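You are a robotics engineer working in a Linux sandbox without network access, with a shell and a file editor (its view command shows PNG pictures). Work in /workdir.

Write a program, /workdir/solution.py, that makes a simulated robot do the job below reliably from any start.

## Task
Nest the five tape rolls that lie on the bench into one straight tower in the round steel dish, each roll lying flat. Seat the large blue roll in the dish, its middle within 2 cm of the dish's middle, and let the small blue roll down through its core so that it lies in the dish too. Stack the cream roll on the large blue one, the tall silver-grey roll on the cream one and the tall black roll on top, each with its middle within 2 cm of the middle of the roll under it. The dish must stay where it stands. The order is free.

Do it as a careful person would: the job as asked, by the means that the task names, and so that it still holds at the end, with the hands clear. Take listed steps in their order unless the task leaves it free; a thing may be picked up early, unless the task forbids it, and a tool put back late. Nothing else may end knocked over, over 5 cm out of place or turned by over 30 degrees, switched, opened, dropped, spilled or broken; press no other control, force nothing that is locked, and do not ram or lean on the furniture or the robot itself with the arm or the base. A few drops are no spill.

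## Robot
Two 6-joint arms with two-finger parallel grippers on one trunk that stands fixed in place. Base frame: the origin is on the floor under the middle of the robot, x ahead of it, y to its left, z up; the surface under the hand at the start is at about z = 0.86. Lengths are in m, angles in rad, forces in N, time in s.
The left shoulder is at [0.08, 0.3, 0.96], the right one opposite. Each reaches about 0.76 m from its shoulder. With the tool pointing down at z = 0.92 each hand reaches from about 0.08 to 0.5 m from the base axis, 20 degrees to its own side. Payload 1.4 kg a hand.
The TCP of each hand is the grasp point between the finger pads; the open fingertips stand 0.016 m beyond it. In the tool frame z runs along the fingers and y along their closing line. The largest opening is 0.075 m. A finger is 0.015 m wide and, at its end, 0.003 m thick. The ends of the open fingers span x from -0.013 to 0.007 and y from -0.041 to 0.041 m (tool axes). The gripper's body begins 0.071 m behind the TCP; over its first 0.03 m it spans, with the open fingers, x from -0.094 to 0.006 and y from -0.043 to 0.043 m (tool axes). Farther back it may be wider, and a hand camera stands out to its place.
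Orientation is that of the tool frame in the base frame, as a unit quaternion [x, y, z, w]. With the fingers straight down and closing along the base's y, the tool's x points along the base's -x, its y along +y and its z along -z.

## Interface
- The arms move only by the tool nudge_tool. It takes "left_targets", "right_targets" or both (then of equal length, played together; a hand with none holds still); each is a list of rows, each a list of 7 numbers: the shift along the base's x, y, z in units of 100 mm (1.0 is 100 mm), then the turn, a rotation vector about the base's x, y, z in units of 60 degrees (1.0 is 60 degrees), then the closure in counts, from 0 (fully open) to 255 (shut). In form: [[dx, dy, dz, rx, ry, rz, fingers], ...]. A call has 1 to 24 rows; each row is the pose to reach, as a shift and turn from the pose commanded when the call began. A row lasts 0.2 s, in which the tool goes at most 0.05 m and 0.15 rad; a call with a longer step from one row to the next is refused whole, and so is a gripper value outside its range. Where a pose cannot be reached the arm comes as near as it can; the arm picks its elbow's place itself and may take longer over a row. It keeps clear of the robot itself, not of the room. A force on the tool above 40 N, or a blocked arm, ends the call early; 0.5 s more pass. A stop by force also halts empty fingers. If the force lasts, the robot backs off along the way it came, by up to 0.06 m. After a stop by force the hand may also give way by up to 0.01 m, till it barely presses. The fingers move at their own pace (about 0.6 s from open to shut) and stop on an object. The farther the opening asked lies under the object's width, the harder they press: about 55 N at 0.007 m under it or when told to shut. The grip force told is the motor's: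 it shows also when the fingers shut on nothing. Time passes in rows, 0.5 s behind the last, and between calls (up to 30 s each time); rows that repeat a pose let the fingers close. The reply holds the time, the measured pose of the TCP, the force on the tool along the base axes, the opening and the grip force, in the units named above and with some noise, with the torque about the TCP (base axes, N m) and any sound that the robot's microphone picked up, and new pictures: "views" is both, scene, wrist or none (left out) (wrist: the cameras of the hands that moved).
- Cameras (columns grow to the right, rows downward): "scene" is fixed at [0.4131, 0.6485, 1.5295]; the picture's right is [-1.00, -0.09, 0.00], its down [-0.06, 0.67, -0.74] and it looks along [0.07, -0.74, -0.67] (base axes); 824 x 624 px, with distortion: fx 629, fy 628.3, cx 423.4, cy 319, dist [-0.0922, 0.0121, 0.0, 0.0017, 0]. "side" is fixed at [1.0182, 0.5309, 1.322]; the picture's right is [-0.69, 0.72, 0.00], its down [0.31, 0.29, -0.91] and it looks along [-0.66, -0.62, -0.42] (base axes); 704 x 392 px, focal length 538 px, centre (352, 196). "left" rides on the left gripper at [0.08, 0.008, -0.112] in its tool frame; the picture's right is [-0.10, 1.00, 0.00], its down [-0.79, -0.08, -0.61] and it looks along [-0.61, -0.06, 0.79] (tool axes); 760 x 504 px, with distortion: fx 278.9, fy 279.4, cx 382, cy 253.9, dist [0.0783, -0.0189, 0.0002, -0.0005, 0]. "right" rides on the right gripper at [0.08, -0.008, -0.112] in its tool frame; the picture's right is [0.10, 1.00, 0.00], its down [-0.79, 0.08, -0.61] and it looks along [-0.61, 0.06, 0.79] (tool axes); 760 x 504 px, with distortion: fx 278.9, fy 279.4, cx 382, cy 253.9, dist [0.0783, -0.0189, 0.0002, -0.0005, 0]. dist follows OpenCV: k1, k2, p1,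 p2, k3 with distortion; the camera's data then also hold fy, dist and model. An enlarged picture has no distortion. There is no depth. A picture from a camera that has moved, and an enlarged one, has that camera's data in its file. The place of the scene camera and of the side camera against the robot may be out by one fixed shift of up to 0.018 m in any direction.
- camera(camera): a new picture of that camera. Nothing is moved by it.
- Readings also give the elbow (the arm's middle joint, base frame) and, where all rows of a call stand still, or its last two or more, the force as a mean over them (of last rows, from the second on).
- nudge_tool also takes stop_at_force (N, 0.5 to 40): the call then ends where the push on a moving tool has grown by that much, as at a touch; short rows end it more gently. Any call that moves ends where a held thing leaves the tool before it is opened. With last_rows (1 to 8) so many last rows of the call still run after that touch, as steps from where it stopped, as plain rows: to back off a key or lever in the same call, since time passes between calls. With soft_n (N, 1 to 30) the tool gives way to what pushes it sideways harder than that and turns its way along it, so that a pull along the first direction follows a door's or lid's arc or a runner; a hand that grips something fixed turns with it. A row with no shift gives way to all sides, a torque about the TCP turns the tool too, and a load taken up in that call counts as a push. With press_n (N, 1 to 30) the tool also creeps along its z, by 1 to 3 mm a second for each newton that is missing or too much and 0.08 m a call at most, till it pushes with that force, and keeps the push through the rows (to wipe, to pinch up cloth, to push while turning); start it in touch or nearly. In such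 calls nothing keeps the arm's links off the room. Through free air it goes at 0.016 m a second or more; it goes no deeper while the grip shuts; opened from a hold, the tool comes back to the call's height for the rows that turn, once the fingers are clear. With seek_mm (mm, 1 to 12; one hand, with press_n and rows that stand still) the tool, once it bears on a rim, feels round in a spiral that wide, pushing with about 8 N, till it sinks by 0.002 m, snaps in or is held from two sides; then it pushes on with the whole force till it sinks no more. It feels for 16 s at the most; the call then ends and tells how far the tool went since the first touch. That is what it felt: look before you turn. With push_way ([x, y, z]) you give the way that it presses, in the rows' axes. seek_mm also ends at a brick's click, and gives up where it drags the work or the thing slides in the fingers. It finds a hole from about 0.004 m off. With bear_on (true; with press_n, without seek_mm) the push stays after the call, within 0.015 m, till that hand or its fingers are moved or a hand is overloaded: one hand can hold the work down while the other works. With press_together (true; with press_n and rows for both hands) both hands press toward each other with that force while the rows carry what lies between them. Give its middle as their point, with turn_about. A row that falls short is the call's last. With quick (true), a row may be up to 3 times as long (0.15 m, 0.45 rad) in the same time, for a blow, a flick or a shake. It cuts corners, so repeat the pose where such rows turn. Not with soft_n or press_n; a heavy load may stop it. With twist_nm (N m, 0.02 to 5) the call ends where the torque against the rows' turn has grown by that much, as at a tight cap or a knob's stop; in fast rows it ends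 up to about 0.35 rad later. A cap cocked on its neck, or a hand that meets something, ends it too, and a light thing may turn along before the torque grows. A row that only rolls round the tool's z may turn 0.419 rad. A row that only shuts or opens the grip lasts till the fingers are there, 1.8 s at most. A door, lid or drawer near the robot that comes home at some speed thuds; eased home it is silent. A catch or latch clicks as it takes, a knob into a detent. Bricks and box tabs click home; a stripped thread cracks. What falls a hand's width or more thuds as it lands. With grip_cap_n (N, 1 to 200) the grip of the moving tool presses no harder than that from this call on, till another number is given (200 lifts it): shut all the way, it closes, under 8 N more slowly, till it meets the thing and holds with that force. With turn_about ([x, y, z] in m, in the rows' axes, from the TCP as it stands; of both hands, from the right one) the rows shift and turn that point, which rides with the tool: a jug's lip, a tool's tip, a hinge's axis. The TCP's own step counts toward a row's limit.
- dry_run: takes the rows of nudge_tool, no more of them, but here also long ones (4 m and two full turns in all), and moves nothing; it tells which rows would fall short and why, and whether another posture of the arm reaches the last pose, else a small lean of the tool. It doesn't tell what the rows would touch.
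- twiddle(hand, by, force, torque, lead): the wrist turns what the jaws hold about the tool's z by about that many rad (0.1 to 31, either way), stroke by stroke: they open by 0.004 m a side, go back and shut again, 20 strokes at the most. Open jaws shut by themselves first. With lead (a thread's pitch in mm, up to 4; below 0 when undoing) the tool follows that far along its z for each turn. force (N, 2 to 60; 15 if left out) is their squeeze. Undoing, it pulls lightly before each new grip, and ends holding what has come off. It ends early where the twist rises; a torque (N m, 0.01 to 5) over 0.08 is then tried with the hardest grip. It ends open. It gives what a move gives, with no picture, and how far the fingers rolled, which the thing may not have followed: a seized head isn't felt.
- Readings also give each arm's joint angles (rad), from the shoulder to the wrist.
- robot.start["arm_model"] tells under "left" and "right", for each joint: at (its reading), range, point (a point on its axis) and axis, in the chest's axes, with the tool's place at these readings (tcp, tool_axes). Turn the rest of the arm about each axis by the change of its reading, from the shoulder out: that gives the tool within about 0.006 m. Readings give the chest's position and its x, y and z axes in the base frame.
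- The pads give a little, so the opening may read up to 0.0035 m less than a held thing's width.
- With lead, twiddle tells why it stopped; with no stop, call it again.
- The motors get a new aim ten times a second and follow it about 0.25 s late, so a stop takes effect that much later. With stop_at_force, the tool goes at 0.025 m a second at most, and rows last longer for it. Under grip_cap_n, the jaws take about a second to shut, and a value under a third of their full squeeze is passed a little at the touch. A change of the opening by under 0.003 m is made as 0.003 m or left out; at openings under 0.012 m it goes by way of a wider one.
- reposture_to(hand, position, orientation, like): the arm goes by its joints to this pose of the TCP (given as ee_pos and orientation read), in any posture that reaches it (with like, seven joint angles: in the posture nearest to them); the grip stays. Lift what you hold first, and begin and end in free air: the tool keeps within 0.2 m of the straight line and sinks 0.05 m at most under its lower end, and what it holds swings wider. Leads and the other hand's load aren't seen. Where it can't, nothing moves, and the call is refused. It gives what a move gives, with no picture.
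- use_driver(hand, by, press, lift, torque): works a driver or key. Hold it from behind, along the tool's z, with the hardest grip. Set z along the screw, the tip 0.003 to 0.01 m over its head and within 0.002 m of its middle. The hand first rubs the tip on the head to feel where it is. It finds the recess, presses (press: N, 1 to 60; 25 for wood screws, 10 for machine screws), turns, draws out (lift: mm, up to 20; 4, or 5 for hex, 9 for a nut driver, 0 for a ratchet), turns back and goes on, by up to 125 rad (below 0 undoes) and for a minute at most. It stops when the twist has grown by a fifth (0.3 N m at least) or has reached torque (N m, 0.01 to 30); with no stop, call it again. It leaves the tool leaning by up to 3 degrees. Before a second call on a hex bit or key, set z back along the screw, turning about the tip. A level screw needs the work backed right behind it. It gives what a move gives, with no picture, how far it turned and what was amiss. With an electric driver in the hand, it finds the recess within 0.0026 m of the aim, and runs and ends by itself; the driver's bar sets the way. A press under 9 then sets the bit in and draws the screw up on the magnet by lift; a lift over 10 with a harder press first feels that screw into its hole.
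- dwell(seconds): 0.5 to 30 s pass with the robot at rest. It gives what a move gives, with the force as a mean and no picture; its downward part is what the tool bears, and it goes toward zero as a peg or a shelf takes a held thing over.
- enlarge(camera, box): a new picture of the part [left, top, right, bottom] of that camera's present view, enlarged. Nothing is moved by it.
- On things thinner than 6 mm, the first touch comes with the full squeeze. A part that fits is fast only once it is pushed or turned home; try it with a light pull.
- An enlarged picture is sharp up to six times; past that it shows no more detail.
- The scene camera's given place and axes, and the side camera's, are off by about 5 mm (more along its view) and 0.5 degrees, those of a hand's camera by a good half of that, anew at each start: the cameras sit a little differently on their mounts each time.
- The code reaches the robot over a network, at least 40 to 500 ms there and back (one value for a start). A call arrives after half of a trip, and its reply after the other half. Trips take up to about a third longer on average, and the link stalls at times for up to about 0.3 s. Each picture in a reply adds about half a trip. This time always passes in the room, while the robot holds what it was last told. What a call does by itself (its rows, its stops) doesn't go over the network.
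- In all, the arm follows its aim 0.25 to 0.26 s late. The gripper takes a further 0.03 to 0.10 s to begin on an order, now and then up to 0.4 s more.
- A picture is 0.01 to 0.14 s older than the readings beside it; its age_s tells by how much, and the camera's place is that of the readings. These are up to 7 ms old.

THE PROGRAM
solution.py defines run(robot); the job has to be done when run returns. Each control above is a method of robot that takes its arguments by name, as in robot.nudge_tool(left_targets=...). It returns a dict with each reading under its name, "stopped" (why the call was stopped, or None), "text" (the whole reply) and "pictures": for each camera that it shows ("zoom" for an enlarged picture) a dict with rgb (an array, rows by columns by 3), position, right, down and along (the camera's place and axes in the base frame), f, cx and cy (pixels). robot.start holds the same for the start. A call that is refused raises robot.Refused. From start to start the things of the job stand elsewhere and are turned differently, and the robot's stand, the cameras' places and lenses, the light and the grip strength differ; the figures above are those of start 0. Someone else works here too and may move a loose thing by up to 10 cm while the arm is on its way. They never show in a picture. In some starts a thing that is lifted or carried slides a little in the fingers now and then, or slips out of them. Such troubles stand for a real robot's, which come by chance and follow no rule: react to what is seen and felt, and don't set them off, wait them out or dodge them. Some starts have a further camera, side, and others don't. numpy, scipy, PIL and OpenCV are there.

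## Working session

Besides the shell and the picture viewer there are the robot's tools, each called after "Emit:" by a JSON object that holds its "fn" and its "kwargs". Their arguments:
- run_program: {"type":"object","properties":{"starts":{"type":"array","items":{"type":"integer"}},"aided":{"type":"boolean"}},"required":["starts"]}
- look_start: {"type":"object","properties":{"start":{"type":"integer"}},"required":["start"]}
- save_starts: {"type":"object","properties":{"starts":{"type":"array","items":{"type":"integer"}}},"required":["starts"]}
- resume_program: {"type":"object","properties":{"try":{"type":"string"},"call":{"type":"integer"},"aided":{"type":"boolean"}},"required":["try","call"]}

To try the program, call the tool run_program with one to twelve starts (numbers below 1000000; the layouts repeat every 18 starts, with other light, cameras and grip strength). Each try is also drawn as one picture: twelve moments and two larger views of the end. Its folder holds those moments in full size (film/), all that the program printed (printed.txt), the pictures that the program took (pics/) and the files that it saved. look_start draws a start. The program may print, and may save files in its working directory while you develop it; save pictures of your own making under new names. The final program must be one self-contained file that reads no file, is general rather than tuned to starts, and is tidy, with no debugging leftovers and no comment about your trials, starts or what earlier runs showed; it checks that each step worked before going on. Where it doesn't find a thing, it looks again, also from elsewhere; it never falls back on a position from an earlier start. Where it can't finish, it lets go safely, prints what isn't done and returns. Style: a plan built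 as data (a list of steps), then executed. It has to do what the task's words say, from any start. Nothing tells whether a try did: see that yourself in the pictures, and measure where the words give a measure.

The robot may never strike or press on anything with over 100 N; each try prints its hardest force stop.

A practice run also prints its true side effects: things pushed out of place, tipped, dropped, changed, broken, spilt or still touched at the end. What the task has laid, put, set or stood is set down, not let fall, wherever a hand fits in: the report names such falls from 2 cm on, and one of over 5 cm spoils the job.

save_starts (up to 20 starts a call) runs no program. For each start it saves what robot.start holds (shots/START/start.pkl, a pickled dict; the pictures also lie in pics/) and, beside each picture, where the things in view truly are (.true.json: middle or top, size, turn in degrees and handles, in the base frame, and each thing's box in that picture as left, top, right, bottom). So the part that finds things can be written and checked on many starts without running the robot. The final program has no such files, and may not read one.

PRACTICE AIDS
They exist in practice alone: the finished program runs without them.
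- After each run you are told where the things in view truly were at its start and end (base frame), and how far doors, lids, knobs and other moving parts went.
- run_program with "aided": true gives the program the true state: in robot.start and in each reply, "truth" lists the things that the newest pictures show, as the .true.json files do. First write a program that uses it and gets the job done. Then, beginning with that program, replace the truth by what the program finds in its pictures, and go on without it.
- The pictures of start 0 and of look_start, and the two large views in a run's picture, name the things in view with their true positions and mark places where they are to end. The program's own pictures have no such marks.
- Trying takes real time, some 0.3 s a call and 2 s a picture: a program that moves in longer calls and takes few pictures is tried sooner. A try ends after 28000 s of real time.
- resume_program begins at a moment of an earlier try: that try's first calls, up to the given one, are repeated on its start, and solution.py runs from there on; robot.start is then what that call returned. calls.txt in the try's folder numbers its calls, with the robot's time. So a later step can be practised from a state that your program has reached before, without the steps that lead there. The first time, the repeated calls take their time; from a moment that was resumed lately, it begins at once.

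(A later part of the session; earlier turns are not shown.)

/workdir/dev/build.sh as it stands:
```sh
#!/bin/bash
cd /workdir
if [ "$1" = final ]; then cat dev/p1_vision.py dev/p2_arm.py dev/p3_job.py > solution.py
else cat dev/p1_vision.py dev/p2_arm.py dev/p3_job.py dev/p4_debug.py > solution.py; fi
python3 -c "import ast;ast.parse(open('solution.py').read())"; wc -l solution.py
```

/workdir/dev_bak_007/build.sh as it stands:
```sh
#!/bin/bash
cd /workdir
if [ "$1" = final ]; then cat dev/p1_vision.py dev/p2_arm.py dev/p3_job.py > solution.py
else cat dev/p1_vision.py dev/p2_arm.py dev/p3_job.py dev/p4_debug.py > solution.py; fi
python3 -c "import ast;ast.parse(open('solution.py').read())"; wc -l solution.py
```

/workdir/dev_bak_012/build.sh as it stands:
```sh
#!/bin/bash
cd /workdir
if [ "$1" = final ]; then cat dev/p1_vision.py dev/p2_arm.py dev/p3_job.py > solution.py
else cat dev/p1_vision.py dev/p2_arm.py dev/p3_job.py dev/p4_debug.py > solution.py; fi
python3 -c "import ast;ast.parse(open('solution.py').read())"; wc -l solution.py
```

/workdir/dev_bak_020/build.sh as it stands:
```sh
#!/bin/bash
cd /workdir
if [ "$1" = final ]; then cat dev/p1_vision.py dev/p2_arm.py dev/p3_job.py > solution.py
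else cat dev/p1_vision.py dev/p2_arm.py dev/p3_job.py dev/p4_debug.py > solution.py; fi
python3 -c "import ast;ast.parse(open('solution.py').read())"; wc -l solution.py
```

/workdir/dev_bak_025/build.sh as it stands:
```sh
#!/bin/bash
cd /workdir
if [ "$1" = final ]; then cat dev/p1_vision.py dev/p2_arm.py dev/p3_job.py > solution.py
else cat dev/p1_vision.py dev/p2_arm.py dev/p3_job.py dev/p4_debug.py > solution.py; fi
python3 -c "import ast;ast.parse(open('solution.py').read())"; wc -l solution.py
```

Emit:
{"fn": "run_program", "kwargs": {"starts": [59,60,61,62,63,64,65,66,67,68,73,76]}}

```text
start 59: the program ran to its end; ended at 346 s after 162 calls; force stops 0; side effects: none; picture: runs/026_start59/film.png
truly, at the start (base frame, m): masking tape middle [0.456, -0.261, 0.872], turned -126.0 degrees; screw dish middle [0.539, 0.015, 0.881], turned -5.0 degrees; insulating tape middle [0.642, -0.148, 0.869], turned -50.0 degrees; masking tape middle [0.513, 0.173, 0.872], turned 1.0 degrees; duct tape middle [0.531, 0.319, 0.884], turned -12.0 degrees; duct tape middle [0.52, -0.422, 0.884], turned -177.0 degrees; sponge middle [0.71, 0.33, 0.876]; wire basket middle [0.535, 0.59, 0.897], turned -90.0 degrees; drip tray middle [0.535, 0.59, 0.868], turned -90.0 degrees; drive pulley middle [0.7, 0.135, 0.867], turned -90.0 degrees; brass gear middle [0.73, 0.19, 0.866], turned -90.0 degrees; bath start key middle [0.698, 0.515, 0.901], slid to -0.0 (shut 0.0, open 0.002); nylon pinion middle [0.76, 0.125, 0.866], turned -90.0 degrees; stripped tape transport middle [0.715, 0.05, 0.868], turned -87.0 degrees; bath timer middle [0.692, 0.61, 0.895], turned to 0.0 degrees (shut -45.0, open 45.0); felt oil applicator middle [0.48, -0.71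, 0.886], turned -90.0 degrees
truly, at the end (base frame, m): masking tape middle [0.542, 0.011, 0.886], turned -97.0 degrees; screw dish middle [0.539, 0.015, 0.881], turned -4.0 degrees; insulating tape middle [0.542, 0.019, 0.883], turned -37.0 degrees; masking tape middle [0.543, 0.011, 0.911], turned -3.0 degrees; duct tape middle [0.543, 0.012, 0.948], turned -36.0 degrees; duct tape middle [0.545, 0.017, 0.996], turned -128.0 degrees; wire basket middle [0.535, 0.59, 0.897], turned -90.0 degrees; drip tray middle [0.535, 0.59, 0.868], turned -90.0 degrees
truly, parts that move: bath start key slides from 0 (shut) to 2 (open) mm: -0 at the start, -0 to -0 on the way, -0 at the end; bath timer turns from -45 (shut) to 45 (open) degrees: 0 at the start, 0 to 0 on the way, 0 at the end; joint cross turns from -40 (shut) to 40 (open) degrees: -30.9 at the start, -30.9 to -30.9 on the way, -30.9 at the end; joint yoke turns from -40 (shut) to 40 (open) degrees: 2.2 at the start, 2.2 to 2.2 on the way, 2.2 at the end; bath lid turns from 0 (shut) to 100 (open) degrees: -0 at the start, -0 to -0 on the way, -0 at the end; input selector turns from -55 (shut) to 55 (open) degrees: -55 at the start, -55 to -55 on the way, -55 at the end
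The tower stands in the dish.

start 60: the program ran to its end; ended at 435 s after 199 calls; force stops 0; side effects: none; picture: runs/026_start60/film.png
truly, at the start (base frame, m): masking tape middle [0.448, -0.143, 0.872], turned 174.0 degrees; screw dish middle [0.511, 0.123, 0.881], turned 5.0 degrees; insulating tape middle [0.496, -0.026, 0.869], turned -171.0 degrees; masking tape middle [0.455, 0.336, 0.872], turned 141.0 degrees; duct tape middle [0.61, 0.38, 0.884], turned -90.0 degrees; duct tape middle [0.605, -0.323, 0.884], turned -129.0 degrees; felt oil applicator middle [0.48, -0.61, 0.886], turned -90.0 degrees; input selector middle [0.725, -0.47, 0.891], turned to -55.0 degrees (shut -55.0, open 55.0); flat screwdriver middle [0.675, -0.58, 0.875], turned -87.0 degrees; drive pulley middle [0.7, 0.235, 0.867], turned -90.0 degrees; tin of oiled felt middle [0.58, -0.655, 0.866], turned -90.0 degrees; volume knob middle [0.725, -0.535, 0.891], turned to -135.0 degrees (shut -135.0, open 135.0); 3 x 10 mm flange screw middle [0.735, -0.073, 0.863], turned 41.0 degrees; 3 x 8 mm tapping screw middle [0.744, -0.08, 0.862], turned -37.0 degrees; push rivet middle [0.724, -0.044, 0.863], turned -37.0 degrees; 3 x 8 mm tapping screw middle [0.717, -0.034, 0.862], turned 15.0 degrees
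truly, at the end (base frame, m): masking tape middle [0.511, 0.119, 0.886], turned -145.0 degrees; screw dish middle [0.511, 0.123, 0.881], turned 5.0 degrees; insulating tape middle [0.513, 0.125, 0.883], turned -152.0 degrees; masking tape middle [0.512, 0.117, 0.911], turned 108.0 degrees; duct tape middle [0.511, 0.117, 0.948], turned -121.0 degrees; duct tape middle [0.516, 0.12, 0.996], turned -84.0 degrees; felt oil applicator middle [0.48, -0.61, 0.886], turned -90.0 degrees
truly, parts that move: input selector turns from -55 (shut) to 55 (open) degrees: -55 at the start, -55 to -55 on the way, -55 at the end; volume knob turns from -135 (shut) to 135 (open) degrees: -135 at the start, -135 to -135 on the way, -135 at the end; bath start key slides from 0 (shut) to 2 (open) mm: -0 at the start, -0 to -0 on the way, -0 at the end; bath timer turns from -45 (shut) to 45 (open) degrees: 0 at the start, 0 to 0 on the way, 0 at the end; bath lid turns from 0 (shut) to 100 (open) degrees: -0 at the start, -0 to -0 on the way, -0 at the end; dryer door turns from 0 (shut) to 110 (open) degrees: 0 at the start, 0 to 0 on the way, 0 at the end; outer nylon roller turns from 0 (shut) to 360 (open) degrees: 0 at the start, 0 to 0 on the way, 0 at the end; test key slides from 0 (shut) to 2 (open) mm: -0 at the start, -0 to -0 on the way, -0 at the end
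Setback: the left arm was stopped: stopped in row 7 (left hand): the held thing left the tool; the commanded pose is now the measured one.
The tower stands in the dish.

start 61: the program ran to its end; ended at 351 s after 161 calls; force stops 0; side effects: none; picture: runs/026_start61/film.png
truly, at the start (base frame, m): masking tape middle [0.484, -0.289, 0.872], turned 14.0 degrees; screw dish middle [0.497, -0.024, 0.881], turned -84.0 degrees; insulating tape middle [0.595, -0.153, 0.869], turned -2.0 degrees; masking tape middle [0.471, 0.188, 0.872], turned 122.0 degrees; duct tape middle [0.526, 0.374, 0.884], turned -69.0 degrees; duct tape middle [0.674, -0.29, 0.884], turned -32.0 degrees; felt oil applicator middle [0.48, -0.71, 0.886], turned -90.0 degrees; sponge middle [0.71, 0.33, 0.876]; wire basket middle [0.535, 0.59, 0.897], turned -90.0 degrees; drip tray middle [0.535, 0.59, 0.868], turned -90.0 degrees; tin of oiled felt middle [0.58, -0.755, 0.866], turned -90.0 degrees; drive pulley middle [0.7, 0.135, 0.867], turned -90.0 degrees; brass gear middle [0.73, 0.19, 0.866], turned -90.0 degrees; flat screwdriver middle [0.675, -0.68, 0.875], turned -87.0 degrees; bath start key middle [0.698, 0.515, 0.901], slid to -0.0 (shut 0.0, open 0.002); input selector middle [0.725, -0.57, 0.891], turned to -55.0 degrees (shut -55.0, open 55.0)
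truly, at the end (base frame, m): masking tape middle [0.499, -0.029, 0.886], turned 53.0 degrees; screw dish middle [0.497, -0.024, 0.881], turned -84.0 degrees; insulating tape middle [0.5, -0.022, 0.883], turned 13.0 degrees; masking tape middle [0.498, -0.028, 0.911], turned 131.0 degrees; duct tape middle [0.498, -0.029, 0.948], turned -114.0 degrees; duct tape middle [0.496, -0.028, 0.996], turned -9.0 degrees; wire basket middle [0.535, 0.59, 0.897], turned -90.0 degrees; drip tray middle [0.535, 0.59, 0.868], turned -90.0 degrees
truly, parts that move: bath start key slides from 0 (shut) to 2 (open) mm: -0 at the start, -0 to -0 on the way, -0 at the end; input selector turns from -55 (shut) to 55 (open) degrees: -55 at the start, -55 to -55 on the way, -55 at the end; vice jaw slides from 0 (shut) to 80 (open) mm: 0 at the start, 0 to 0 on the way, 0 at the end; bath timer turns from -45 (shut) to 45 (open) degrees: 0 at the start, 0 to 0 on the way, 0 at the end; bath lid turns from 0 (shut) to 100 (open) degrees: -0 at the start, -0 to -0 on the way, -0 at the end
The tower stands in the dish.

start 62: the program ran to its end; ended at 401 s after 161 calls; force stops 0; side effects: none; picture: runs/026_start62/film.png
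truly, at the start (base frame, m): masking tape middle [0.455, -0.183, 0.872], turned -180.0 degrees; screw dish middle [0.513, -0.001, 0.881], turned -47.0 degrees; insulating tape middle [0.623, -0.195, 0.869], turned -124.0 degrees; masking tape middle [0.468, 0.207, 0.872], turned -175.0 degrees; duct tape middle [0.503, 0.357, 0.884], turned 23.0 degrees; duct tape middle [0.642, -0.431, 0.884], turned 85.0 degrees; sponge middle [0.71, 0.33, 0.876]; wire basket middle [0.535, 0.59, 0.897], turned -90.0 degrees; drip tray middle [0.535, 0.59, 0.868], turned -90.0 degrees; drive pulley middle [0.7, 0.135, 0.867], turned -90.0 degrees; brass gear middle [0.73, 0.19, 0.866], turned -90.0 degrees; 3 x 10 mm flange screw middle [0.735, -0.173, 0.863], turned 41.0 degrees; 3 x 8 mm tapping screw middle [0.717, -0.134, 0.862], turned 15.0 degrees; 3 x 8 mm tapping screw middle [0.702, -0.105, 0.862], turned -12.0 degrees; push rivet middle [0.724, -0.144, 0.863], turned -37.0 degrees; 3 x 8 mm flange screw middle [0.724, -0.132, 0.863], turned 158.0 degrees
truly, at the end (base frame, m): masking tape middle [0.515, -0.005, 0.886], turned -153.0 degrees; screw dish middle [0.512, -0.001, 0.881], turned -46.0 degrees; insulating tape middle [0.515, 0.002, 0.883], turned -105.0 degrees; masking tape middle [0.515, -0.006, 0.911], turned 178.0 degrees; duct tape middle [0.514, -0.006, 0.948], turned -14.0 degrees; duct tape middle [0.51, -0.005, 0.996], turned 137.0 degrees; wire basket middle [0.535, 0.59, 0.897], turned -90.0 degrees; drip tray middle [0.535, 0.59, 0.868], turned -90.0 degrees
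truly, parts that move: bath start key slides from 0 (shut) to 2 (open) mm: -0 at the start, -0 to -0 on the way, -0 at the end; bath timer turns from -45 (shut) to 45 (open) degrees: 0 at the start, 0 to 0 on the way, 0 at the end; bath lid turns from 0 (shut) to 100 (open) degrees: -0 at the start, -0 to -0 on the way, -0 at the end; input selector turns from -55 (shut) to 55 (open) degrees: -55 at the start, -55 to -55 on the way, -55 at the end; test key slides from 0 (shut) to 2 (open) mm: -0 at the start, -0 to -0 on the way, -0 at the end; outer nylon roller turns from 0 (shut) to 360 (open) degrees: 0 at the start, 0 to 0 on the way, 0 at the end
The tower stands in the dish.

start 63: the program ran to its end; ended at 348 s after 160 calls; force stops 0; side effects: none; picture: runs/026_start63/film.png
truly, at the start (base frame, m): masking tape middle [0.395, -0.149, 0.872], turned 174.0 degrees; screw dish middle [0.495, 0.034, 0.881], turned 86.0 degrees; insulating tape middle [0.546, -0.22, 0.869], turned 146.0 degrees; masking tape middle [0.473, 0.23, 0.872], turned -89.0 degrees; duct tape middle [0.48, 0.38, 0.884], turned 127.0 degrees; duct tape middle [0.597, -0.354, 0.884], turned 59.0 degrees; 3 x 10 mm flange screw middle [0.685, -0.123, 0.863], turned 41.0 degrees; push rivet middle [0.674, -0.094, 0.863], turned -37.0 degrees; 3 x 8 mm tapping screw middle [0.667, -0.084, 0.862], turned 15.0 degrees; 2.5 x 4 mm tapping screw middle [0.681, -0.099, 0.863], turned -90.0 degrees; 3 x 8 mm flange screw middle [0.674, -0.082, 0.863], turned 158.0 degrees; input selector middle [0.675, -0.52, 0.891], turned to -55.0 degrees (shut -55.0, open 55.0); 3 x 8 mm tapping screw middle [0.652, -0.055, 0.862], turned -12.0 degrees; thin panel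 nut middle [0.689, -0.098, 0.861], turned -72.0 degrees; felt oil applicator middle [0.43, -0.66, 0.886], turned -90.0 degrees; 3 x 4 mm tapping screw middle [0.672, -0.071, 0.863], turned -90.0 degrees
truly, at the end (base frame, m): masking tape middle [0.491, 0.037, 0.886], turned -159.0 degrees; screw dish middle [0.495, 0.034, 0.881], turned 86.0 degrees; insulating tape middle [0.497, 0.033, 0.883], turned 172.0 degrees; masking tape middle [0.495, 0.033, 0.911], turned -135.0 degrees; duct tape middle [0.496, 0.028, 0.948], turned 77.0 degrees; duct tape middle [0.495, 0.03, 0.996], turned 115.0 degrees; felt oil applicator middle [0.43, -0.66, 0.886], turned -90.0 degrees; wire basket middle [0.485, 0.64, 0.897], turned -90.0 degrees; drip tray middle [0.485, 0.64, 0.868], turned -90.0 degrees; sponge middle [0.66, 0.38, 0.876]; drive pulley middle [0.65, 0.185, 0.867], turned -90.0 degrees; brass gear middle [0.68, 0.24, 0.866], turned -90.0 degrees
truly, parts that move: input selector turns from -55 (shut) to 55 (open) degrees: -55 at the start, -55 to -55 on the way, -55 at the end; bath start key slides from 0 (shut) to 2 (open) mm: -0 at the start, -0 to -0 on the way, -0 at the end; bath timer turns from -45 (shut) to 45 (open) degrees: 0 at the start, 0 to 0 on the way, 0 at the end; bath lid turns from 0 (shut) to 100 (open) degrees: -0 at the start, -0 to -0 on the way, -0 at the end; test key slides from 0 (shut) to 2 (open) mm: -0 at the start, -0 to -0 on the way, -0 at the end; outer nylon roller turns from 0 (shut) to 360 (open) degrees: 0 at the start, 0 to 0 on the way, 0 at the end
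The tower stands in the dish.

start 64: the program ran to its end; ended at 399 s after 186 calls; force stops 0; side effects: none; picture: runs/026_start64/film.png
truly, at the start (base frame, m): masking tape middle [0.486, -0.16, 0.872], turned -157.0 degrees; screw dish middle [0.543, 0.119, 0.881], turned 166.0 degrees; insulating tape middle [0.635, -0.096, 0.869], turned 23.0 degrees; masking tape middle [0.449, 0.285, 0.872], turned 10.0 degrees; duct tape middle [0.586, 0.444, 0.884], turned 79.0 degrees; duct tape middle [0.677, -0.234, 0.884], turned -80.0 degrees; felt oil applicator middle [0.48, -0.61, 0.886], turned -90.0 degrees; input selector middle [0.725, -0.47, 0.891], turned to -55.0 degrees (shut -55.0, open 55.0); flat screwdriver middle [0.675, -0.58, 0.875], turned -87.0 degrees; drive pulley middle [0.7, 0.235, 0.867], turned -90.0 degrees; tin of oiled felt middle [0.58, -0.655, 0.866], turned -90.0 degrees; volume knob middle [0.725, -0.535, 0.891], turned to -135.0 degrees (shut -135.0, open 135.0); 3 x 10 mm flange screw middle [0.735, -0.073, 0.863], turned 41.0 degrees; 3 x 8 mm tapping screw middle [0.717, -0.034, 0.862], turned 15.0 degrees; 3 x 8 mm flange screw middle [0.724, -0.032, 0.863], turned 158.0 degrees; sponge middle [0.71, 0.43, 0.876]
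truly, at the end (base frame, m): masking tape middle [0.546, 0.114, 0.886], turned -113.0 degrees; screw dish middle [0.543, 0.119, 0.881], turned 167.0 degrees; insulating tape middle [0.55, 0.12, 0.883], turned 30.0 degrees; masking tape middle [0.546, 0.114, 0.911], turned 10.0 degrees; duct tape middle [0.545, 0.115, 0.948], turned 60.0 degrees; duct tape middle [0.548, 0.118, 0.996], turned -28.0 degrees; felt oil applicator middle [0.48, -0.61, 0.886], turned -90.0 degrees; drive pulley middle [0.7, 0.235, 0.867], turned -90.0 degrees
truly, parts that move: input selector turns from -55 (shut) to 55 (open) degrees: -55 at the start, -55 to -55 on the way, -55 at the end; volume knob turns from -135 (shut) to 135 (open) degrees: -135 at the start, -135 to -135 on the way, -135 at the end; bath start key slides from 0 (shut) to 2 (open) mm: -0 at the start, -0 to -0 on the way, -0 at the end; bath timer turns from -45 (shut) to 45 (open) degrees: 0 at the start, 0 to 0 on the way, 0 at the end; bath lid turns from 0 (shut) to 100 (open) degrees: -0 at the start, -0 to -0 on the way, -0 at the end; test key slides from 0 (shut) to 2 (open) mm: -0 at the start, -0 to -0 on the way, -0 at the end; outer nylon roller turns from 0 (shut) to 360 (open) degrees: 0 at the start, 0 to 0 on the way, 0 at the end; joint yoke turns from -40 (shut) to 40 (open) degrees: 2.2 at the start, 2.2 to 2.2 on the way, 2.2 at the end
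The tower stands in the dish.

start 65: the program ran to its end; ended at 381 s after 182 calls; force stops 0; side effects: none; picture: runs/026_start65/film.png
truly, at the start (base frame, m): masking tape middle [0.476, -0.229, 0.872], turned -84.0 degrees; screw dish middle [0.529, -0.044, 0.881], turned -158.0 degrees; insulating tape middle [0.667, -0.257, 0.869], turned 119.0 degrees; masking tape middle [0.455, 0.174, 0.872], turned -118.0 degrees; duct tape middle [0.61, 0.28, 0.884], turned -90.0 degrees; duct tape middle [0.587, -0.385, 0.884], turned 104.0 degrees; sponge middle [0.71, 0.33, 0.876]; wire basket middle [0.535, 0.59, 0.897], turned -90.0 degrees; drip tray middle [0.535, 0.59, 0.868], turned -90.0 degrees; drive pulley middle [0.7, 0.135, 0.867], turned -90.0 degrees; brass gear middle [0.73, 0.19, 0.866], turned -90.0 degrees; 3 x 10 mm flange screw middle [0.735, -0.173, 0.863], turned 41.0 degrees; 3 x 8 mm tapping screw middle [0.717, -0.134, 0.862], turned 15.0 degrees; 3 x 8 mm tapping screw middle [0.702, -0.105, 0.862], turned -12.0 degrees; push rivet middle [0.724, -0.144, 0.863], turned -37.0 degrees; 3 x 8 mm flange screw middle [0.724, -0.132, 0.863], turned 158.0 degrees
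truly, at the end (base frame, m): masking tape middle [0.526, -0.039, 0.886], turned -90.0 degrees; screw dish middle [0.528, -0.044, 0.881], turned -159.0 degrees; insulating tape middle [0.531, -0.041, 0.883], turned 138.0 degrees; masking tape middle [0.536, -0.04, 0.911], turned -137.0 degrees; duct tape middle [0.532, -0.043, 0.948], turned -109.0 degrees; duct tape middle [0.527, -0.042, 0.996], turned 154.0 degrees; wire basket middle [0.535, 0.59, 0.897], turned -90.0 degrees; drip tray middle [0.535, 0.59, 0.868], turned -90.0 degrees
truly, parts that move: bath start key slides from 0 (shut) to 2 (open) mm: -0 at the start, -0 to -0 on the way, -0 at the end; bath lid turns from 0 (shut) to 100 (open) degrees: -0 at the start, -0 to -0 on the way, -0 at the end; bath timer turns from -45 (shut) to 45 (open) degrees: 0 at the start, 0 to 0 on the way, 0 at the end
Setback: the right arm was stopped: stopped in row 8 (right hand): the held thing left the tool; the commanded pose is now the measured one.
The tower stands in the dish.

start 66: the program ran to its end; ended at 367 s after 163 calls; force stops 0; side effects: none; picture: runs/026_start66/film.png
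truly, at the start (base frame, m): masking tape middle [0.471, -0.117, 0.872], turned -9.0 degrees; screw dish middle [0.422, 0.072, 0.881], turned -99.0 degrees; insulating tape middle [0.62, -0.166, 0.869], turned 57.0 degrees; masking tape middle [0.419, 0.242, 0.872], turned -78.0 degrees; duct tape middle [0.508, 0.453, 0.884], turned 146.0 degrees; duct tape middle [0.581, -0.288, 0.884], turned -84.0 degrees; sponge middle [0.66, 0.38, 0.876]; drive pulley middle [0.65, 0.185, 0.867], turned -90.0 degrees; brass gear middle [0.68, 0.24, 0.866], turned -90.0 degrees; stripped tape transport middle [0.665, 0.1, 0.868], turned -87.0 degrees; 3 x 10 mm flange screw middle [0.685, -0.123, 0.863], turned 41.0 degrees; nylon pinion middle [0.71, 0.175, 0.866], turned -90.0 degrees; 3 x 8 mm tapping screw middle [0.694, -0.13, 0.862], turned -37.0 degrees; push rivet middle [0.674, -0.094, 0.863], turned -37.0 degrees; 3 x 8 mm tapping screw middle [0.667, -0.084, 0.862], turned 15.0 degrees; 2.5 x 4 mm tapping screw middle [0.674, -0.09, 0.863], turned -90.0 degrees
truly, at the end (base frame, m): masking tape middle [0.417, 0.075, 0.886], turned 13.0 degrees; screw dish middle [0.422, 0.072, 0.881], turned -99.0 degrees; insulating tape middle [0.423, 0.071, 0.883], turned 69.0 degrees; masking tape middle [0.418, 0.074, 0.911], turned -69.0 degrees; duct tape middle [0.423, 0.069, 0.948], turned 95.0 degrees; duct tape middle [0.423, 0.069, 0.996], turned -27.0 degrees; felt oil applicator middle [0.43, -0.66, 0.886], turned -90.0 degrees; sponge middle [0.66, 0.38, 0.876]; drive pulley middle [0.65, 0.185, 0.867], turned -90.0 degrees; wire basket middle [0.485, 0.64, 0.897], turned -90.0 degrees; drip tray middle [0.485, 0.64, 0.868], turned -90.0 degrees; brass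 gear middle [0.68, 0.24, 0.866], turned -90.0 degrees
truly, parts that move: input selector turns from -55 (shut) to 55 (open) degrees: -55 at the start, -55 to -55 on the way, -55 at the end; bath lid turns from 0 (shut) to 100 (open) degrees: -0 at the start, -0 to -0 on the way, -0 at the end; bath start key slides from 0 (shut) to 2 (open) mm: -0 at the start, -0 to -0 on the way, -0 at the end; bath timer turns from -45 (shut) to 45 (open) degrees: 0 at the start, 0 to 0 on the way, 0 at the end; joint yoke turns from -40 (shut) to 40 (open) degrees: 2.2 at the start, 2.2 to 2.2 on the way, 2.2 at the end
The tower stands in the dish.

start 67: the program ran to its end; ended at 626 s after 246 calls; force stops 0; side effects: none; picture: runs/026_start67/film.png
truly, at the start (base frame, m): masking tape middle [0.459, -0.126, 0.872], turned -86.0 degrees; screw dish middle [0.411, 0.07, 0.881], turned -3.0 degrees; insulating tape middle [0.594, -0.195, 0.869], turned -72.0 degrees; masking tape middle [0.36, 0.24, 0.872], turned 8.0 degrees; duct tape middle [0.438, 0.394, 0.884], turned 157.0 degrees; duct tape middle [0.565, -0.37, 0.884], turned 169.0 degrees; sponge middle [0.61, 0.38, 0.876]; brass gear middle [0.63, 0.24, 0.866], turned -90.0 degrees; drive pulley middle [0.6, 0.185, 0.867], turned -90.0 degrees; nylon pinion middle [0.66, 0.175, 0.866], turned -90.0 degrees; stripped tape transport middle [0.615, 0.1, 0.868], turned -87.0 degrees; bath start key middle [0.598, 0.565, 0.901], slid to -0.0 (shut 0.0, open 0.002); push rivet middle [0.624, -0.094, 0.863], turned -37.0 degrees; 2.5 x 4 mm tapping screw middle [0.631, -0.099, 0.863], turned -90.0 degrees; 3 x 8 mm tapping screw middle [0.617, -0.084, 0.862], turned 15.0 degrees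; 2.5 x 4 mm tapping screw middle [0.624, -0.09, 0.863], turned -90.0 degrees
truly, at the end (base frame, m): masking tape middle [0.416, 0.068, 0.886], turned -61.0 degrees; screw dish middle [0.411, 0.07, 0.881], turned -3.0 degrees; masking tape middle [0.415, 0.071, 0.911], turned 2.0 degrees; duct tape middle [0.414, 0.073, 0.948], turned 98.0 degrees; duct tape middle [0.418, 0.074, 0.996], turned -132.0 degrees; sponge middle [0.61, 0.38, 0.876]; drive pulley middle [0.6, 0.185, 0.867], turned -90.0 degrees; brass gear middle [0.63, 0.24, 0.866], turned -90.0 degrees; wire basket middle [0.435, 0.64, 0.897], turned -90.0 degrees; drip tray middle [0.435, 0.64, 0.868], turned -90.0 degrees; felt oil applicator middle [0.38, -0.66, 0.886], turned -90.0 degrees; stripped tape transport middle [0.615, 0.1, 0.868], turned -87.0 degrees; nylon pinion middle [0.66, 0.175, 0.866], turned -90.0 degrees; bath start key middle [0.598, 0.565, 0.901], slid to -0.0 (shut 0.0, open 0.002); 3 x 10 mm flange screw middle [0.635, -0.123, 0.863], turned 41.0 degrees; 3 x 8 mm tapping screw middle [0.617, -0.084, 0.862], turned 15.0 degrees
truly, parts that move: bath start key slides from 0 (shut) to 2 (open) mm: -0 at the start, -0 to -0 on the way, -0 at the end; input selector turns from -55 (shut) to 55 (open) degrees: -55 at the start, -55 to -55 on the way, -55 at the end; outer nylon roller turns from 0 (shut) to 360 (open) degrees: 0 at the start, 0 to 0 on the way, 0 at the end; bath timer turns from -45 (shut) to 45 (open) degrees: 0 at the start, 0 to 0 on the way, 0 at the end; bath lid turns from 0 (shut) to 100 (open) degrees: -0 at the start, -0 to -0 on the way, -0 at the end; test key slides from 0 (shut) to 2 (open) mm: -0 at the start, -0 to -0 on the way, -0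 at the end
Setback: the fingers don't get round the wall of the cream roll.
Setback: the right arm was stopped: stopped in row 9 (right hand): the arm was blocked (hand on the other arm); the commanded pose is now the measured one.
The tower stands in the dish.

start 68: the program ran to its end; ended at 427 s after 200 calls; force stops 0; side effects: none; picture: runs/026_start68/film.png
truly, at the start (base frame, m): masking tape middle [0.523, -0.142, 0.872], turned -132.0 degrees; screw dish middle [0.564, 0.087, 0.881], turned 41.0 degrees; insulating tape middle [0.693, -0.155, 0.869], turned -63.0 degrees; masking tape middle [0.508, 0.271, 0.872], turned 7.0 degrees; duct tape middle [0.66, 0.33, 0.884], turned -90.0 degrees; duct tape middle [0.713, -0.306, 0.884], turned -147.0 degrees; drive pulley middle [0.75, 0.185, 0.867], turned -90.0 degrees; sponge middle [0.76, 0.38, 0.876]; felt oil applicator middle [0.53, -0.66, 0.886], turned -90.0 degrees; brass gear middle [0.78, 0.24, 0.866], turned -90.0 degrees; wire basket middle [0.585, 0.64, 0.897], turned -90.0 degrees; drip tray middle [0.585, 0.64, 0.868], turned -90.0 degrees; stripped tape transport middle [0.765, 0.1, 0.868], turned -87.0 degrees; 3 x 10 mm flange screw middle [0.785, -0.123, 0.863], turned 41.0 degrees; 3 x 8 mm tapping screw middle [0.767, -0.084, 0.862], turned 15.0 degrees; nylon pinion middle [0.81, 0.175, 0.866], turned -90.0 degrees
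truly, at the end (base frame, m): masking tape middle [0.561, 0.092, 0.886], turned -126.0 degrees; screw dish middle [0.564, 0.087, 0.881], turned 41.0 degrees; insulating tape middle [0.569, 0.091, 0.883], turned -41.0 degrees; masking tape middle [0.564, 0.087, 0.911], turned -6.0 degrees; duct tape middle [0.566, 0.084, 0.948], turned -131.0 degrees; duct tape middle [0.569, 0.087, 0.996], turned -126.0 degrees
truly, parts that move: input selector turns from -55 (shut) to 55 (open) degrees: -55 at the start, -55 to -55 on the way, -55 at the end; joint cross turns from -40 (shut) to 40 (open) degrees: -30.9 at the start, -30.9 to -30.9 on the way, -30.9 at the end; joint yoke turns from -40 (shut) to 40 (open) degrees: 2.2 at the start, 2.2 to 2.2 on the way, 2.2 at the end; outer nylon roller turns from 0 (shut) to 360 (open) degrees: 0 at the start, 0 to 0 on the way, 0 at the end; bath start key slides from 0 (shut) to 2 (open) mm: -0 at the start, -0 to -0 on the way, -0 at the end; bath lid turns from 0 (shut) to 100 (open) degrees: -0 at the start, -0 to -0 on the way, -0 at the end; bath timer turns from -45 (shut) to 45 (open) degrees: 0 at the start, 0 to 0 on the way, 0 at the end; test key slides from 0 (shut) to 2 (open) mm: -0 at the start, -0 to -0 on the way, -0 at the end
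Setback: the large blue roll isn't where it was.
Setback: the right hand can't reach there with its hold on the black roll.
The tower stands in the dish.

start 73: the program ran to its end; ended at 507 s after 209 calls; force stops 0; side effects: none; picture: runs/026_start73/film.png
truly, at the start (base frame, m): masking tape middle [0.477, -0.072, 0.872], turned -84.0 degrees; screw dish middle [0.518, 0.163, 0.881], turned -17.0 degrees; insulating tape middle [0.618, -0.034, 0.869], turned -98.0 degrees; masking tape middle [0.475, 0.326, 0.872], turned -4.0 degrees; duct tape middle [0.61, 0.38, 0.884], turned -90.0 degrees; duct tape middle [0.517, -0.343, 0.884], turned 82.0 degrees; drive pulley middle [0.7, 0.235, 0.867], turned -90.0 degrees; felt oil applicator middle [0.48, -0.61, 0.886], turned -90.0 degrees; brass gear middle [0.73, 0.29, 0.866], turned -90.0 degrees; sponge middle [0.71, 0.43, 0.876]; stripped tape transport middle [0.715, 0.15, 0.868], turned -87.0 degrees; input selector middle [0.725, -0.47, 0.891], turned to -55.0 degrees (shut -55.0, open 55.0); nylon pinion middle [0.76, 0.225, 0.866], turned -90.0 degrees; flat screwdriver middle [0.675, -0.58, 0.875], turned -87.0 degrees; 3 x 6 mm tapping screw middle [0.708, 0.064, 0.862], turned -98.0 degrees; 3 x 8 mm tapping screw middle [0.702, 0.052, 0.862], turned 169.0 degrees
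truly, at the end (base frame, m): masking tape middle [0.518, 0.162, 0.886], turned -62.0 degrees; screw dish middle [0.518, 0.163, 0.881], turned -17.0 degrees; insulating tape middle [0.525, 0.161, 0.883], turned -86.0 degrees; masking tape middle [0.526, 0.161, 0.911], turned -23.0 degrees; duct tape middle [0.528, 0.162, 0.948], turned -116.0 degrees; duct tape middle [0.524, 0.16, 0.996], turned 139.0 degrees; felt oil applicator middle [0.48, -0.61, 0.886], turned -90.0 degrees
truly, parts that move: input selector turns from -55 (shut) to 55 (open) degrees: -55 at the start, -55 to -55 on the way, -55 at the end; volume knob turns from -135 (shut) to 135 (open) degrees: -135 at the start, -135 to -135 on the way, -135 at the end; bath start key slides from 0 (shut) to 2 (open) mm: -0 at the start, -0 to -0 on the way, -0 at the end; bath lid turns from 0 (shut) to 100 (open) degrees: -0 at the start, -0 to -0 on the way, -0 at the end; bath timer turns from -45 (shut) to 45 (open) degrees: 0 at the start, 0 to 0 on the way, 0 at the end
Setback: the left arm was stopped: stopped in row 7 (left hand): the held thing left the tool; the commanded pose is now the measured one.
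The tower stands in the dish.

start 76: the program ran to its end; ended at 429 s after 179 calls; force stops 0; side effects: none; picture: runs/026_start76/film.png
truly, at the start (base frame, m): masking tape middle [0.36, -0.114, 0.872], turned 160.0 degrees; screw dish middle [0.44, 0.05, 0.881], turned -90.0 degrees; insulating tape middle [0.553, -0.097, 0.869], turned -160.0 degrees; masking tape middle [0.415, 0.254, 0.872], turned -17.0 degrees; duct tape middle [0.457, 0.416, 0.884], turned 171.0 degrees; duct tape middle [0.568, -0.252, 0.884], turned -127.0 degrees; sponge middle [0.61, 0.38, 0.876]; drive pulley middle [0.6, 0.185, 0.867], turned -90.0 degrees; brass gear middle [0.63, 0.24, 0.866], turned -90.0 degrees; nylon pinion middle [0.66, 0.175, 0.866], turned -90.0 degrees; 3 x 10 mm flange screw middle [0.635, -0.123, 0.863], turned 41.0 degrees; stripped tape transport middle [0.615, 0.1, 0.868], turned -87.0 degrees; 3 x 8 mm tapping screw middle [0.644, -0.13, 0.862], turned -37.0 degrees; push rivet middle [0.624, -0.094, 0.863], turned -37.0 degrees; 2.5 x 4 mm tapping screw middle [0.631, -0.099, 0.863], turned -90.0 degrees; 2.5 x 4 mm tapping screw middle [0.624, -0.09, 0.863], turned -90.0 degrees
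truly, at the end (base frame, m): masking tape middle [0.438, 0.054, 0.886], turned 175.0 degrees; screw dish middle [0.44, 0.049, 0.881], turned -90.0 degrees; insulating tape middle [0.444, 0.051, 0.883], turned -130.0 degrees; masking tape middle [0.442, 0.05, 0.911], turned -35.0 degrees; duct tape middle [0.441, 0.047, 0.948], turned 127.0 degrees; duct tape middle [0.438, 0.043, 0.996], turned -58.0 degrees; drive pulley middle [0.6, 0.185, 0.867], turned -90.0 degrees; sponge middle [0.61, 0.38, 0.876]; brass gear middle [0.63, 0.24, 0.866], turned -90.0 degrees; wire basket middle [0.435, 0.64, 0.897], turned -90.0 degrees; felt oil applicator middle [0.38, -0.66, 0.886], turned -90.0 degrees; drip tray middle [0.435, 0.64, 0.868], turned -90.0 degrees; stripped tape transport middle [0.615, 0.1, 0.868], turned -87.0 degrees; nylon pinion middle [0.66, 0.175, 0.866], turned -90.0 degrees; thin panel nut middle [0.639, -0.098, 0.861], turned -72.0 degrees; input selector middle [0.625, -0.52, 0.891], turned to -55.0 degrees (shut -55.0, open 55.0)
truly, parts that move: input selector turns from -55 (shut) to 55 (open) degrees: -55 at the start, -55 to -55 on the way, -55 at the end; bath timer turns from -45 (shut) to 45 (open) degrees: 0 at the start, 0 to 0 on the way, 0 at the end; bath lid turns from 0 (shut) to 100 (open) degrees: -0 at the start, -0 to -0 on the way, -0 at the end; bath start key slides from 0 (shut) to 2 (open) mm: -0 at the start, -0 to -0 on the way, -0 at the end
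Setback: the right arm was stopped: stopped in row 9 (right hand): the held thing left the tool; the commanded pose is now the measured one.
The tower stands in the dish.
```

View /workdir/runs/026_start67/film.png

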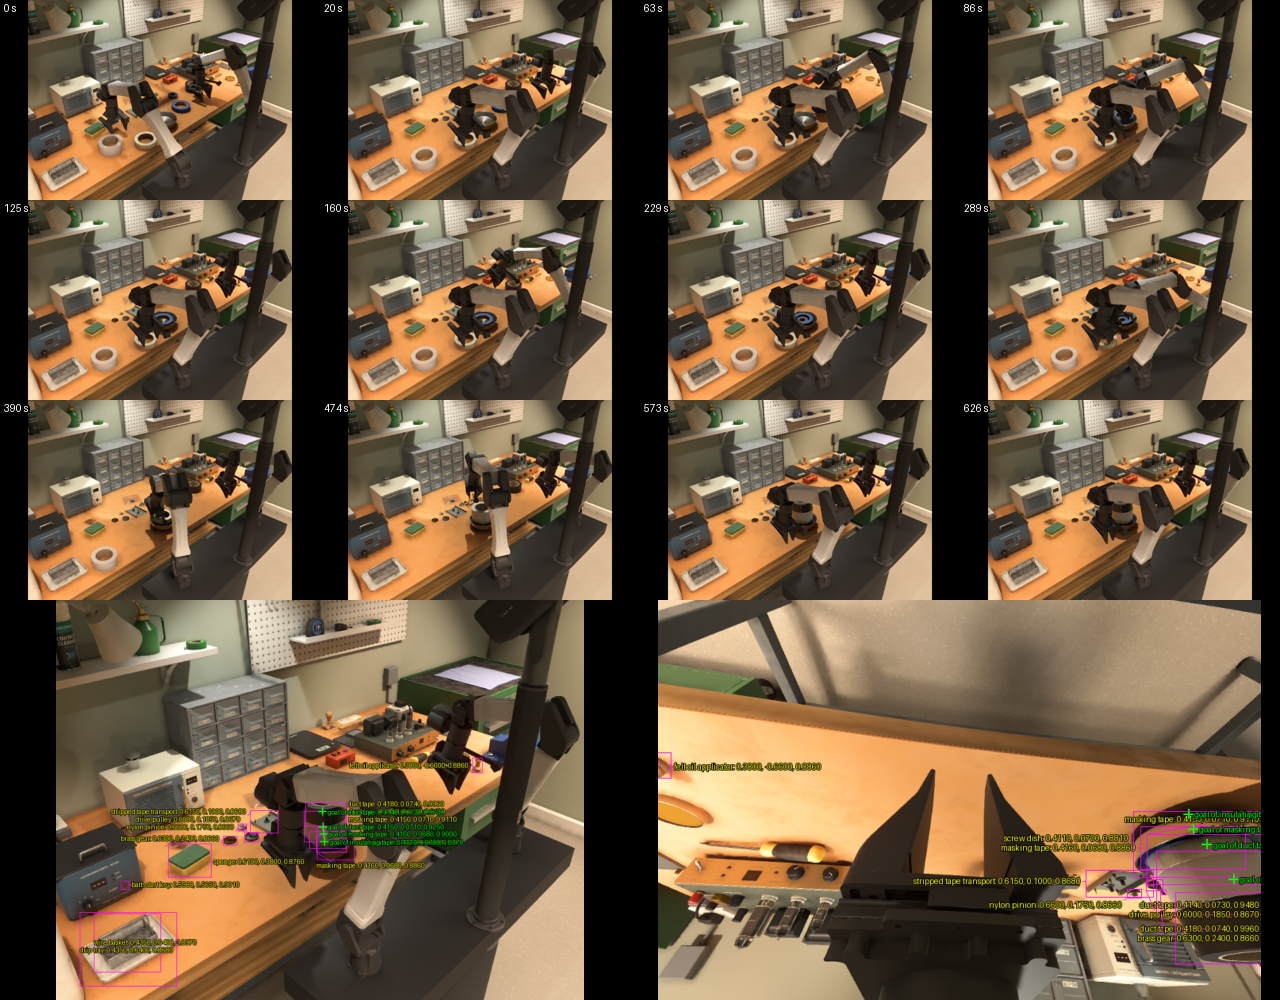

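```bash
cd /workdir; awk '{printf "%s:%s:%s ", $1, int($2), substr($4,1,1)}' runs/026_start67/calls.txt | cut -c700-2600
```

```text
:213:n 85:216:n 86:218:n 87:221:n 88:227:n 89:228:n 90:229:c 91:229:e 92:231:e 93:235:e 94:236:e 95:238:e 96:239:e 97:240:e 98:241:e 99:245:e 100:249:e 101:254:e 102:258:e 103:262:e 104:266:e 105:267:c 106:268:e 107:269:e 108:270:e 109:272:e 110:275:n 111:281:n 112:283:n 113:286:n 114:289:n 115:291:n 116:292:n 117:294:n 118:296:n 119:299:n 120:302:n 121:305:n 122:310:n 123:313:n 124:313:c 125:314:e 126:316:e 127:316:e 128:317:e 129:319:e 130:320:e 131:322:e 132:326:e 133:330:e 134:331:c 135:332:e 136:333:e 137:338:n 138:340:n 139:343:n 140:346:n 141:349:n 142:351:n 143:353:n 144:356:n 145:359:n 146:361:n 147:364:n 148:368:n 149:371:n 150:374:n 151:377:n 152:379:n 153:382:n 154:384:n 155:387:n 156:389:n 157:392:n 158:394:n 159:397:n 160:402:n 161:402:c 162:403:e 163:405:e 164:408:e 165:410:e 166:411:e 167:413:c 168:414:e 169:417:n 170:421:n 171:424:n 172:426:n 173:429:n 174:432:n 175:434:n 176:438:n 177:443:n 178:445:n 179:447:n 180:451:n 181:453:n 182:455:n 183:458:n 184:460:n 185:463:n 186:465:n 187:468:n 188:470:n 189:473:n 190:478:n 191:478:c 192:479:e 193:481:e 194:484:e 195:486:e 196:487:e 197:491:e 198:495:e 199:496:c 200:497:e 201:498:e 202:503:n 203:508:n 204:510:n 205:514:n 206:517:n 207:519:n 208:521:n 209:524:n 210:527:n 211:533:n 212:534:n 213:536:n 214:540:n 215:543:n 216:545:n 217:548:n 218:550:n 219:552:n 220:555:n 221:557:n 222:559:n 223:562:n 224:565:n 225:571:n 226:572:n 227:572:c 228:573:e 229:575:e 230:579:e 231:580:e 232:581:e 233:582:e 234:583:e 235:587:e 236:591:e 237:598:e 238:602:e 239:606:e 240:610:e 241:614:e 242:618:e 243:622:e 244:623:c 245:624:e 246:625:e 
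```

```bash
cd /workdir; cp solution.py final_v2.py.txt; dev/build.sh
```

```text
1266 solution.py
```

Emit:
{"fn": "run_program", "kwargs": {"starts": [67], "aided": true}}

```text
start 67: the program ran to its end; ended at 564 s after 224 calls; force stops 0; side effects: none; picture: runs/027_start67/film.png
truly, at the start (base frame, m): masking tape middle [0.459, -0.126, 0.872], turned -86.0 degrees; screw dish middle [0.411, 0.07, 0.881], turned -3.0 degrees; insulating tape middle [0.594, -0.195, 0.869], turned -72.0 degrees; masking tape middle [0.36, 0.24, 0.872], turned 8.0 degrees; duct tape middle [0.438, 0.394, 0.884], turned 157.0 degrees; duct tape middle [0.565, -0.37, 0.884], turned 169.0 degrees; sponge middle [0.61, 0.38, 0.876]; brass gear middle [0.63, 0.24, 0.866], turned -90.0 degrees; drive pulley middle [0.6, 0.185, 0.867], turned -90.0 degrees; nylon pinion middle [0.66, 0.175, 0.866], turned -90.0 degrees; stripped tape transport middle [0.615, 0.1, 0.868], turned -87.0 degrees; bath start key middle [0.598, 0.565, 0.901], slid to -0.0 (shut 0.0, open 0.002); push rivet middle [0.624, -0.094, 0.863], turned -37.0 degrees; 2.5 x 4 mm tapping screw middle [0.631, -0.099, 0.863], turned -90.0 degrees; 3 x 8 mm tapping screw middle [0.617, -0.084, 0.862], turned 15.0 degrees; 2.5 x 4 mm tapping screw middle [0.624, -0.09, 0.863], turned -90.0 degrees
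truly, at the end (base frame, m): masking tape middle [0.416, 0.066, 0.886], turned -58.0 degrees; screw dish middle [0.411, 0.07, 0.881], turned -2.0 degrees; masking tape middle [0.418, 0.069, 0.911], turned -10.0 degrees; duct tape middle [0.415, 0.073, 0.948], turned 116.0 degrees; duct tape middle [0.418, 0.071, 0.996], turned -132.0 degrees; sponge middle [0.61, 0.38, 0.876]; drive pulley middle [0.6, 0.185, 0.867], turned -90.0 degrees; brass gear middle [0.63, 0.24, 0.866], turned -90.0 degrees; wire basket middle [0.435, 0.64, 0.897], turned -90.0 degrees; drip tray middle [0.435, 0.64, 0.868], turned -90.0 degrees; felt oil applicator middle [0.38, -0.66, 0.886], turned -90.0 degrees; stripped tape transport middle [0.615, 0.1, 0.868], turned -87.0 degrees; nylon pinion middle [0.66, 0.175, 0.866], turned -90.0 degrees; bath start key middle [0.598, 0.565, 0.901], slid to -0.0 (shut 0.0, open 0.002); 3 x 10 mm flange screw middle [0.635, -0.123, 0.863], turned 41.0 degrees; 3 x 8 mm tapping screw middle [0.617, -0.084, 0.862], turned 15.0 degrees
truly, parts that move: bath start key slides from 0 (shut) to 2 (open) mm: -0 at the start, -0 to -0 on the way, -0 at the end; input selector turns from -55 (shut) to 55 (open) degrees: -55 at the start, -55 to -55 on the way, -55 at the end; outer nylon roller turns from 0 (shut) to 360 (open) degrees: 0 at the start, 0 to 0 on the way, 0 at the end; bath timer turns from -45 (shut) to 45 (open) degrees: 0 at the start, 0 to 0 on the way, 0 at the end; bath lid turns from 0 (shut) to 100 (open) degrees: -0 at the start, -0 to -0 on the way, -0 at the end; test key slides from 0 (shut) to 2 (open) mm: -0 at the start, -0 to -0 on the way, -0 at the end
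The tower stands in the dish.
```

```bash
cd /workdir; grep -- "->" runs/027_start67/log.txt | grep -v stays | cut -c1-200; python3 dev/dig.py '027_*' | cut -c1-1800
```

```text
14    -> {'silve': '[435 401 908]', 'black': '[558 -358 908]', 'dish': '[412 82 902]', 'large': '[458 -114 885]', 'small': '[592 -182 879]', 'cream': '[362 250 885]'}
14    -> right pitch 30 hold [-3 -46 3] effort [14] to [412 82 898]
16    -> bias [-6 6 9] twist [ 2.3  6.4 -1.2]
65    -> {'silve': '[435 401 908]', 'black': '[558 -358 908]', 'dish': '[412 82 902]', 'large': '[413 80 898]', 'cream': '[362 252 885]', 'small': '[592 -180 879]'}
65    -> right pitch 30 hold [-2 23 7] effort [21] to [413 80 892]
108    -> {'black': '[558 -358 908]', 'silve': '[435 401 908]', 'large': '[413 73 898]', 'small': '[410 78 892]', 'dish': '[412 82 902]', 'cream': '[362 252 885]'}
108    -> left pitch 30 hold [-3 -46 3] effort [7] to [413 73 923]
110    -> bias [11 -2 -11] twist [ 1.2 -2.3 -0.6]
143    -> {'cream': '[415 78 923]', 'small': '[410 78 892]', 'large': '[413 73 898]', 'silve': '[435 401 908]', 'dish': '[412 82 902]', 'black': '[562 -352 908]'}
143    -> left pitch 30 hold [-6 -46 -4] effort [0] to [415 78 971]
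177    -> {'silve': '[412 81 971]', 'small': '[410 78 892]', 'cream': '[415 78 923]', 'large': '[413 73 898]', 'dish': '[412 82 902]', 'black': '[562 -352 908]'}
177    -> right pitch 35 hold [-5 -46 -4] effort [1] to [412 81 1019]
224    -> {'dish': '[412 82 902]', 'black': '[419 83 1019]', 'silve': '[412 81 971]', 'small': '[410 78 892]', 'cream': '[415 78 923]', 'large': '[413 73 898]'}
027_start67 NO#1(surv dish e0.65 c1.0 m1.4) NO#2(surv cream e0.66 c0.7 m2.7) | 14 large r30 NO#28(surv dish* e0.63 c0.9 m0.8) NO#29(surv dish* e0.56 c1.0 m0.6) NO#30(surv dish* e0.61 c0.9 m0.7) NO#34(surv large e0.64 c0.7 m2.3) NO#35(surv cream e0.66 c0.7 m2.7) NO#36(surv small e0.00 c0.0 m-0.0) NO#37(surv large e0.63 c0.7 m2.3) NO#38(surv cream e0.67 c0.7 m2.7) NO#39(surv large e0.66 c1.0 m1.3) NO#40(surv large e0.63 c1.0 m1.1) NO#41(surv cream e0.61 c1.0 m0.9) NO#42(surv cream e0.58 c1.0 m0.7) NO#43(surv small e0.61 c1.0 m1.9) NO#44(surv small e0.62 c1.0 m2.1) NO#45(surv large e0.60 c1.0 m0.8) NO#46(surv large e0.58 c1.0 m0.7) NO#47(surv cream e0.60 c1.0 m0.8) NO#48(surv cream e0.60 c1.0 m0.8) NO#49(surv small e0.61 c1.0 m1.9) NO#50(surv small e0.51 c1.0 m0.7) | 65 small r30 jump#64(large* 5 -3 -0) NO#71(surv dish* e0.61 c0.9 m0.7) NO#72(surv dish* e0.60 c1.0 m0.8) NO#73(surv dish* e0.61 c0.9 m0.7) OK#77(surv large e0.67 c0.7 m2.7) OK#78(surv large e0.68 c0.7 m2.9) NO#81(surv cream e0.66 c0.7 m2.7) NO#82(surv cream e0.66 c0.7 m2.7) NO#83(surv cream e0.60 c1.0 m0.7) OK#84(surv cream e0.68 c1.0 m1.1) NO#85(surv cream e0.60 c1.0 m0.8) NO#86(surv cream e0.60 c1.0 m0.8) | 108 cream l30 NO#102(surv dish* e0.61 c0.8 m0.4) NO#103(surv dish* e0.58 c0.8 m0.6) NO#104(surv dish* e0.58 c0.7 m0.3) NO#108(surv black e0.66 c1.0 m3.1) NO#109(surv black e0.66 c1.0 m3.1) NO#110(surv black e0.57 c1.0 m0.7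) NO#111(surv black e0.59 c1.0 m0.8) NO#112(surv black e0.00 c0.0 m-0.0) OK#113(surv dish* e0.90 c0.6 m1.0) | 143 silve l30 NO#129(surv dish* e0.58 c0.8 m0.3) NO#130(surv dish* e0.53 c0.8 m0.3) NO#131(surv dish* e0.66 c0.7 m0.5) NO#134(surv black e0.60 c1.0 m2.2) NO#135(surv black e0.60 c1.0 m2.2) NO#136(surv black e0.67 c1.0 m1.2) OK#137(surv black e0.68 c1.0 m1.3) OK#138(surv black e0.
```

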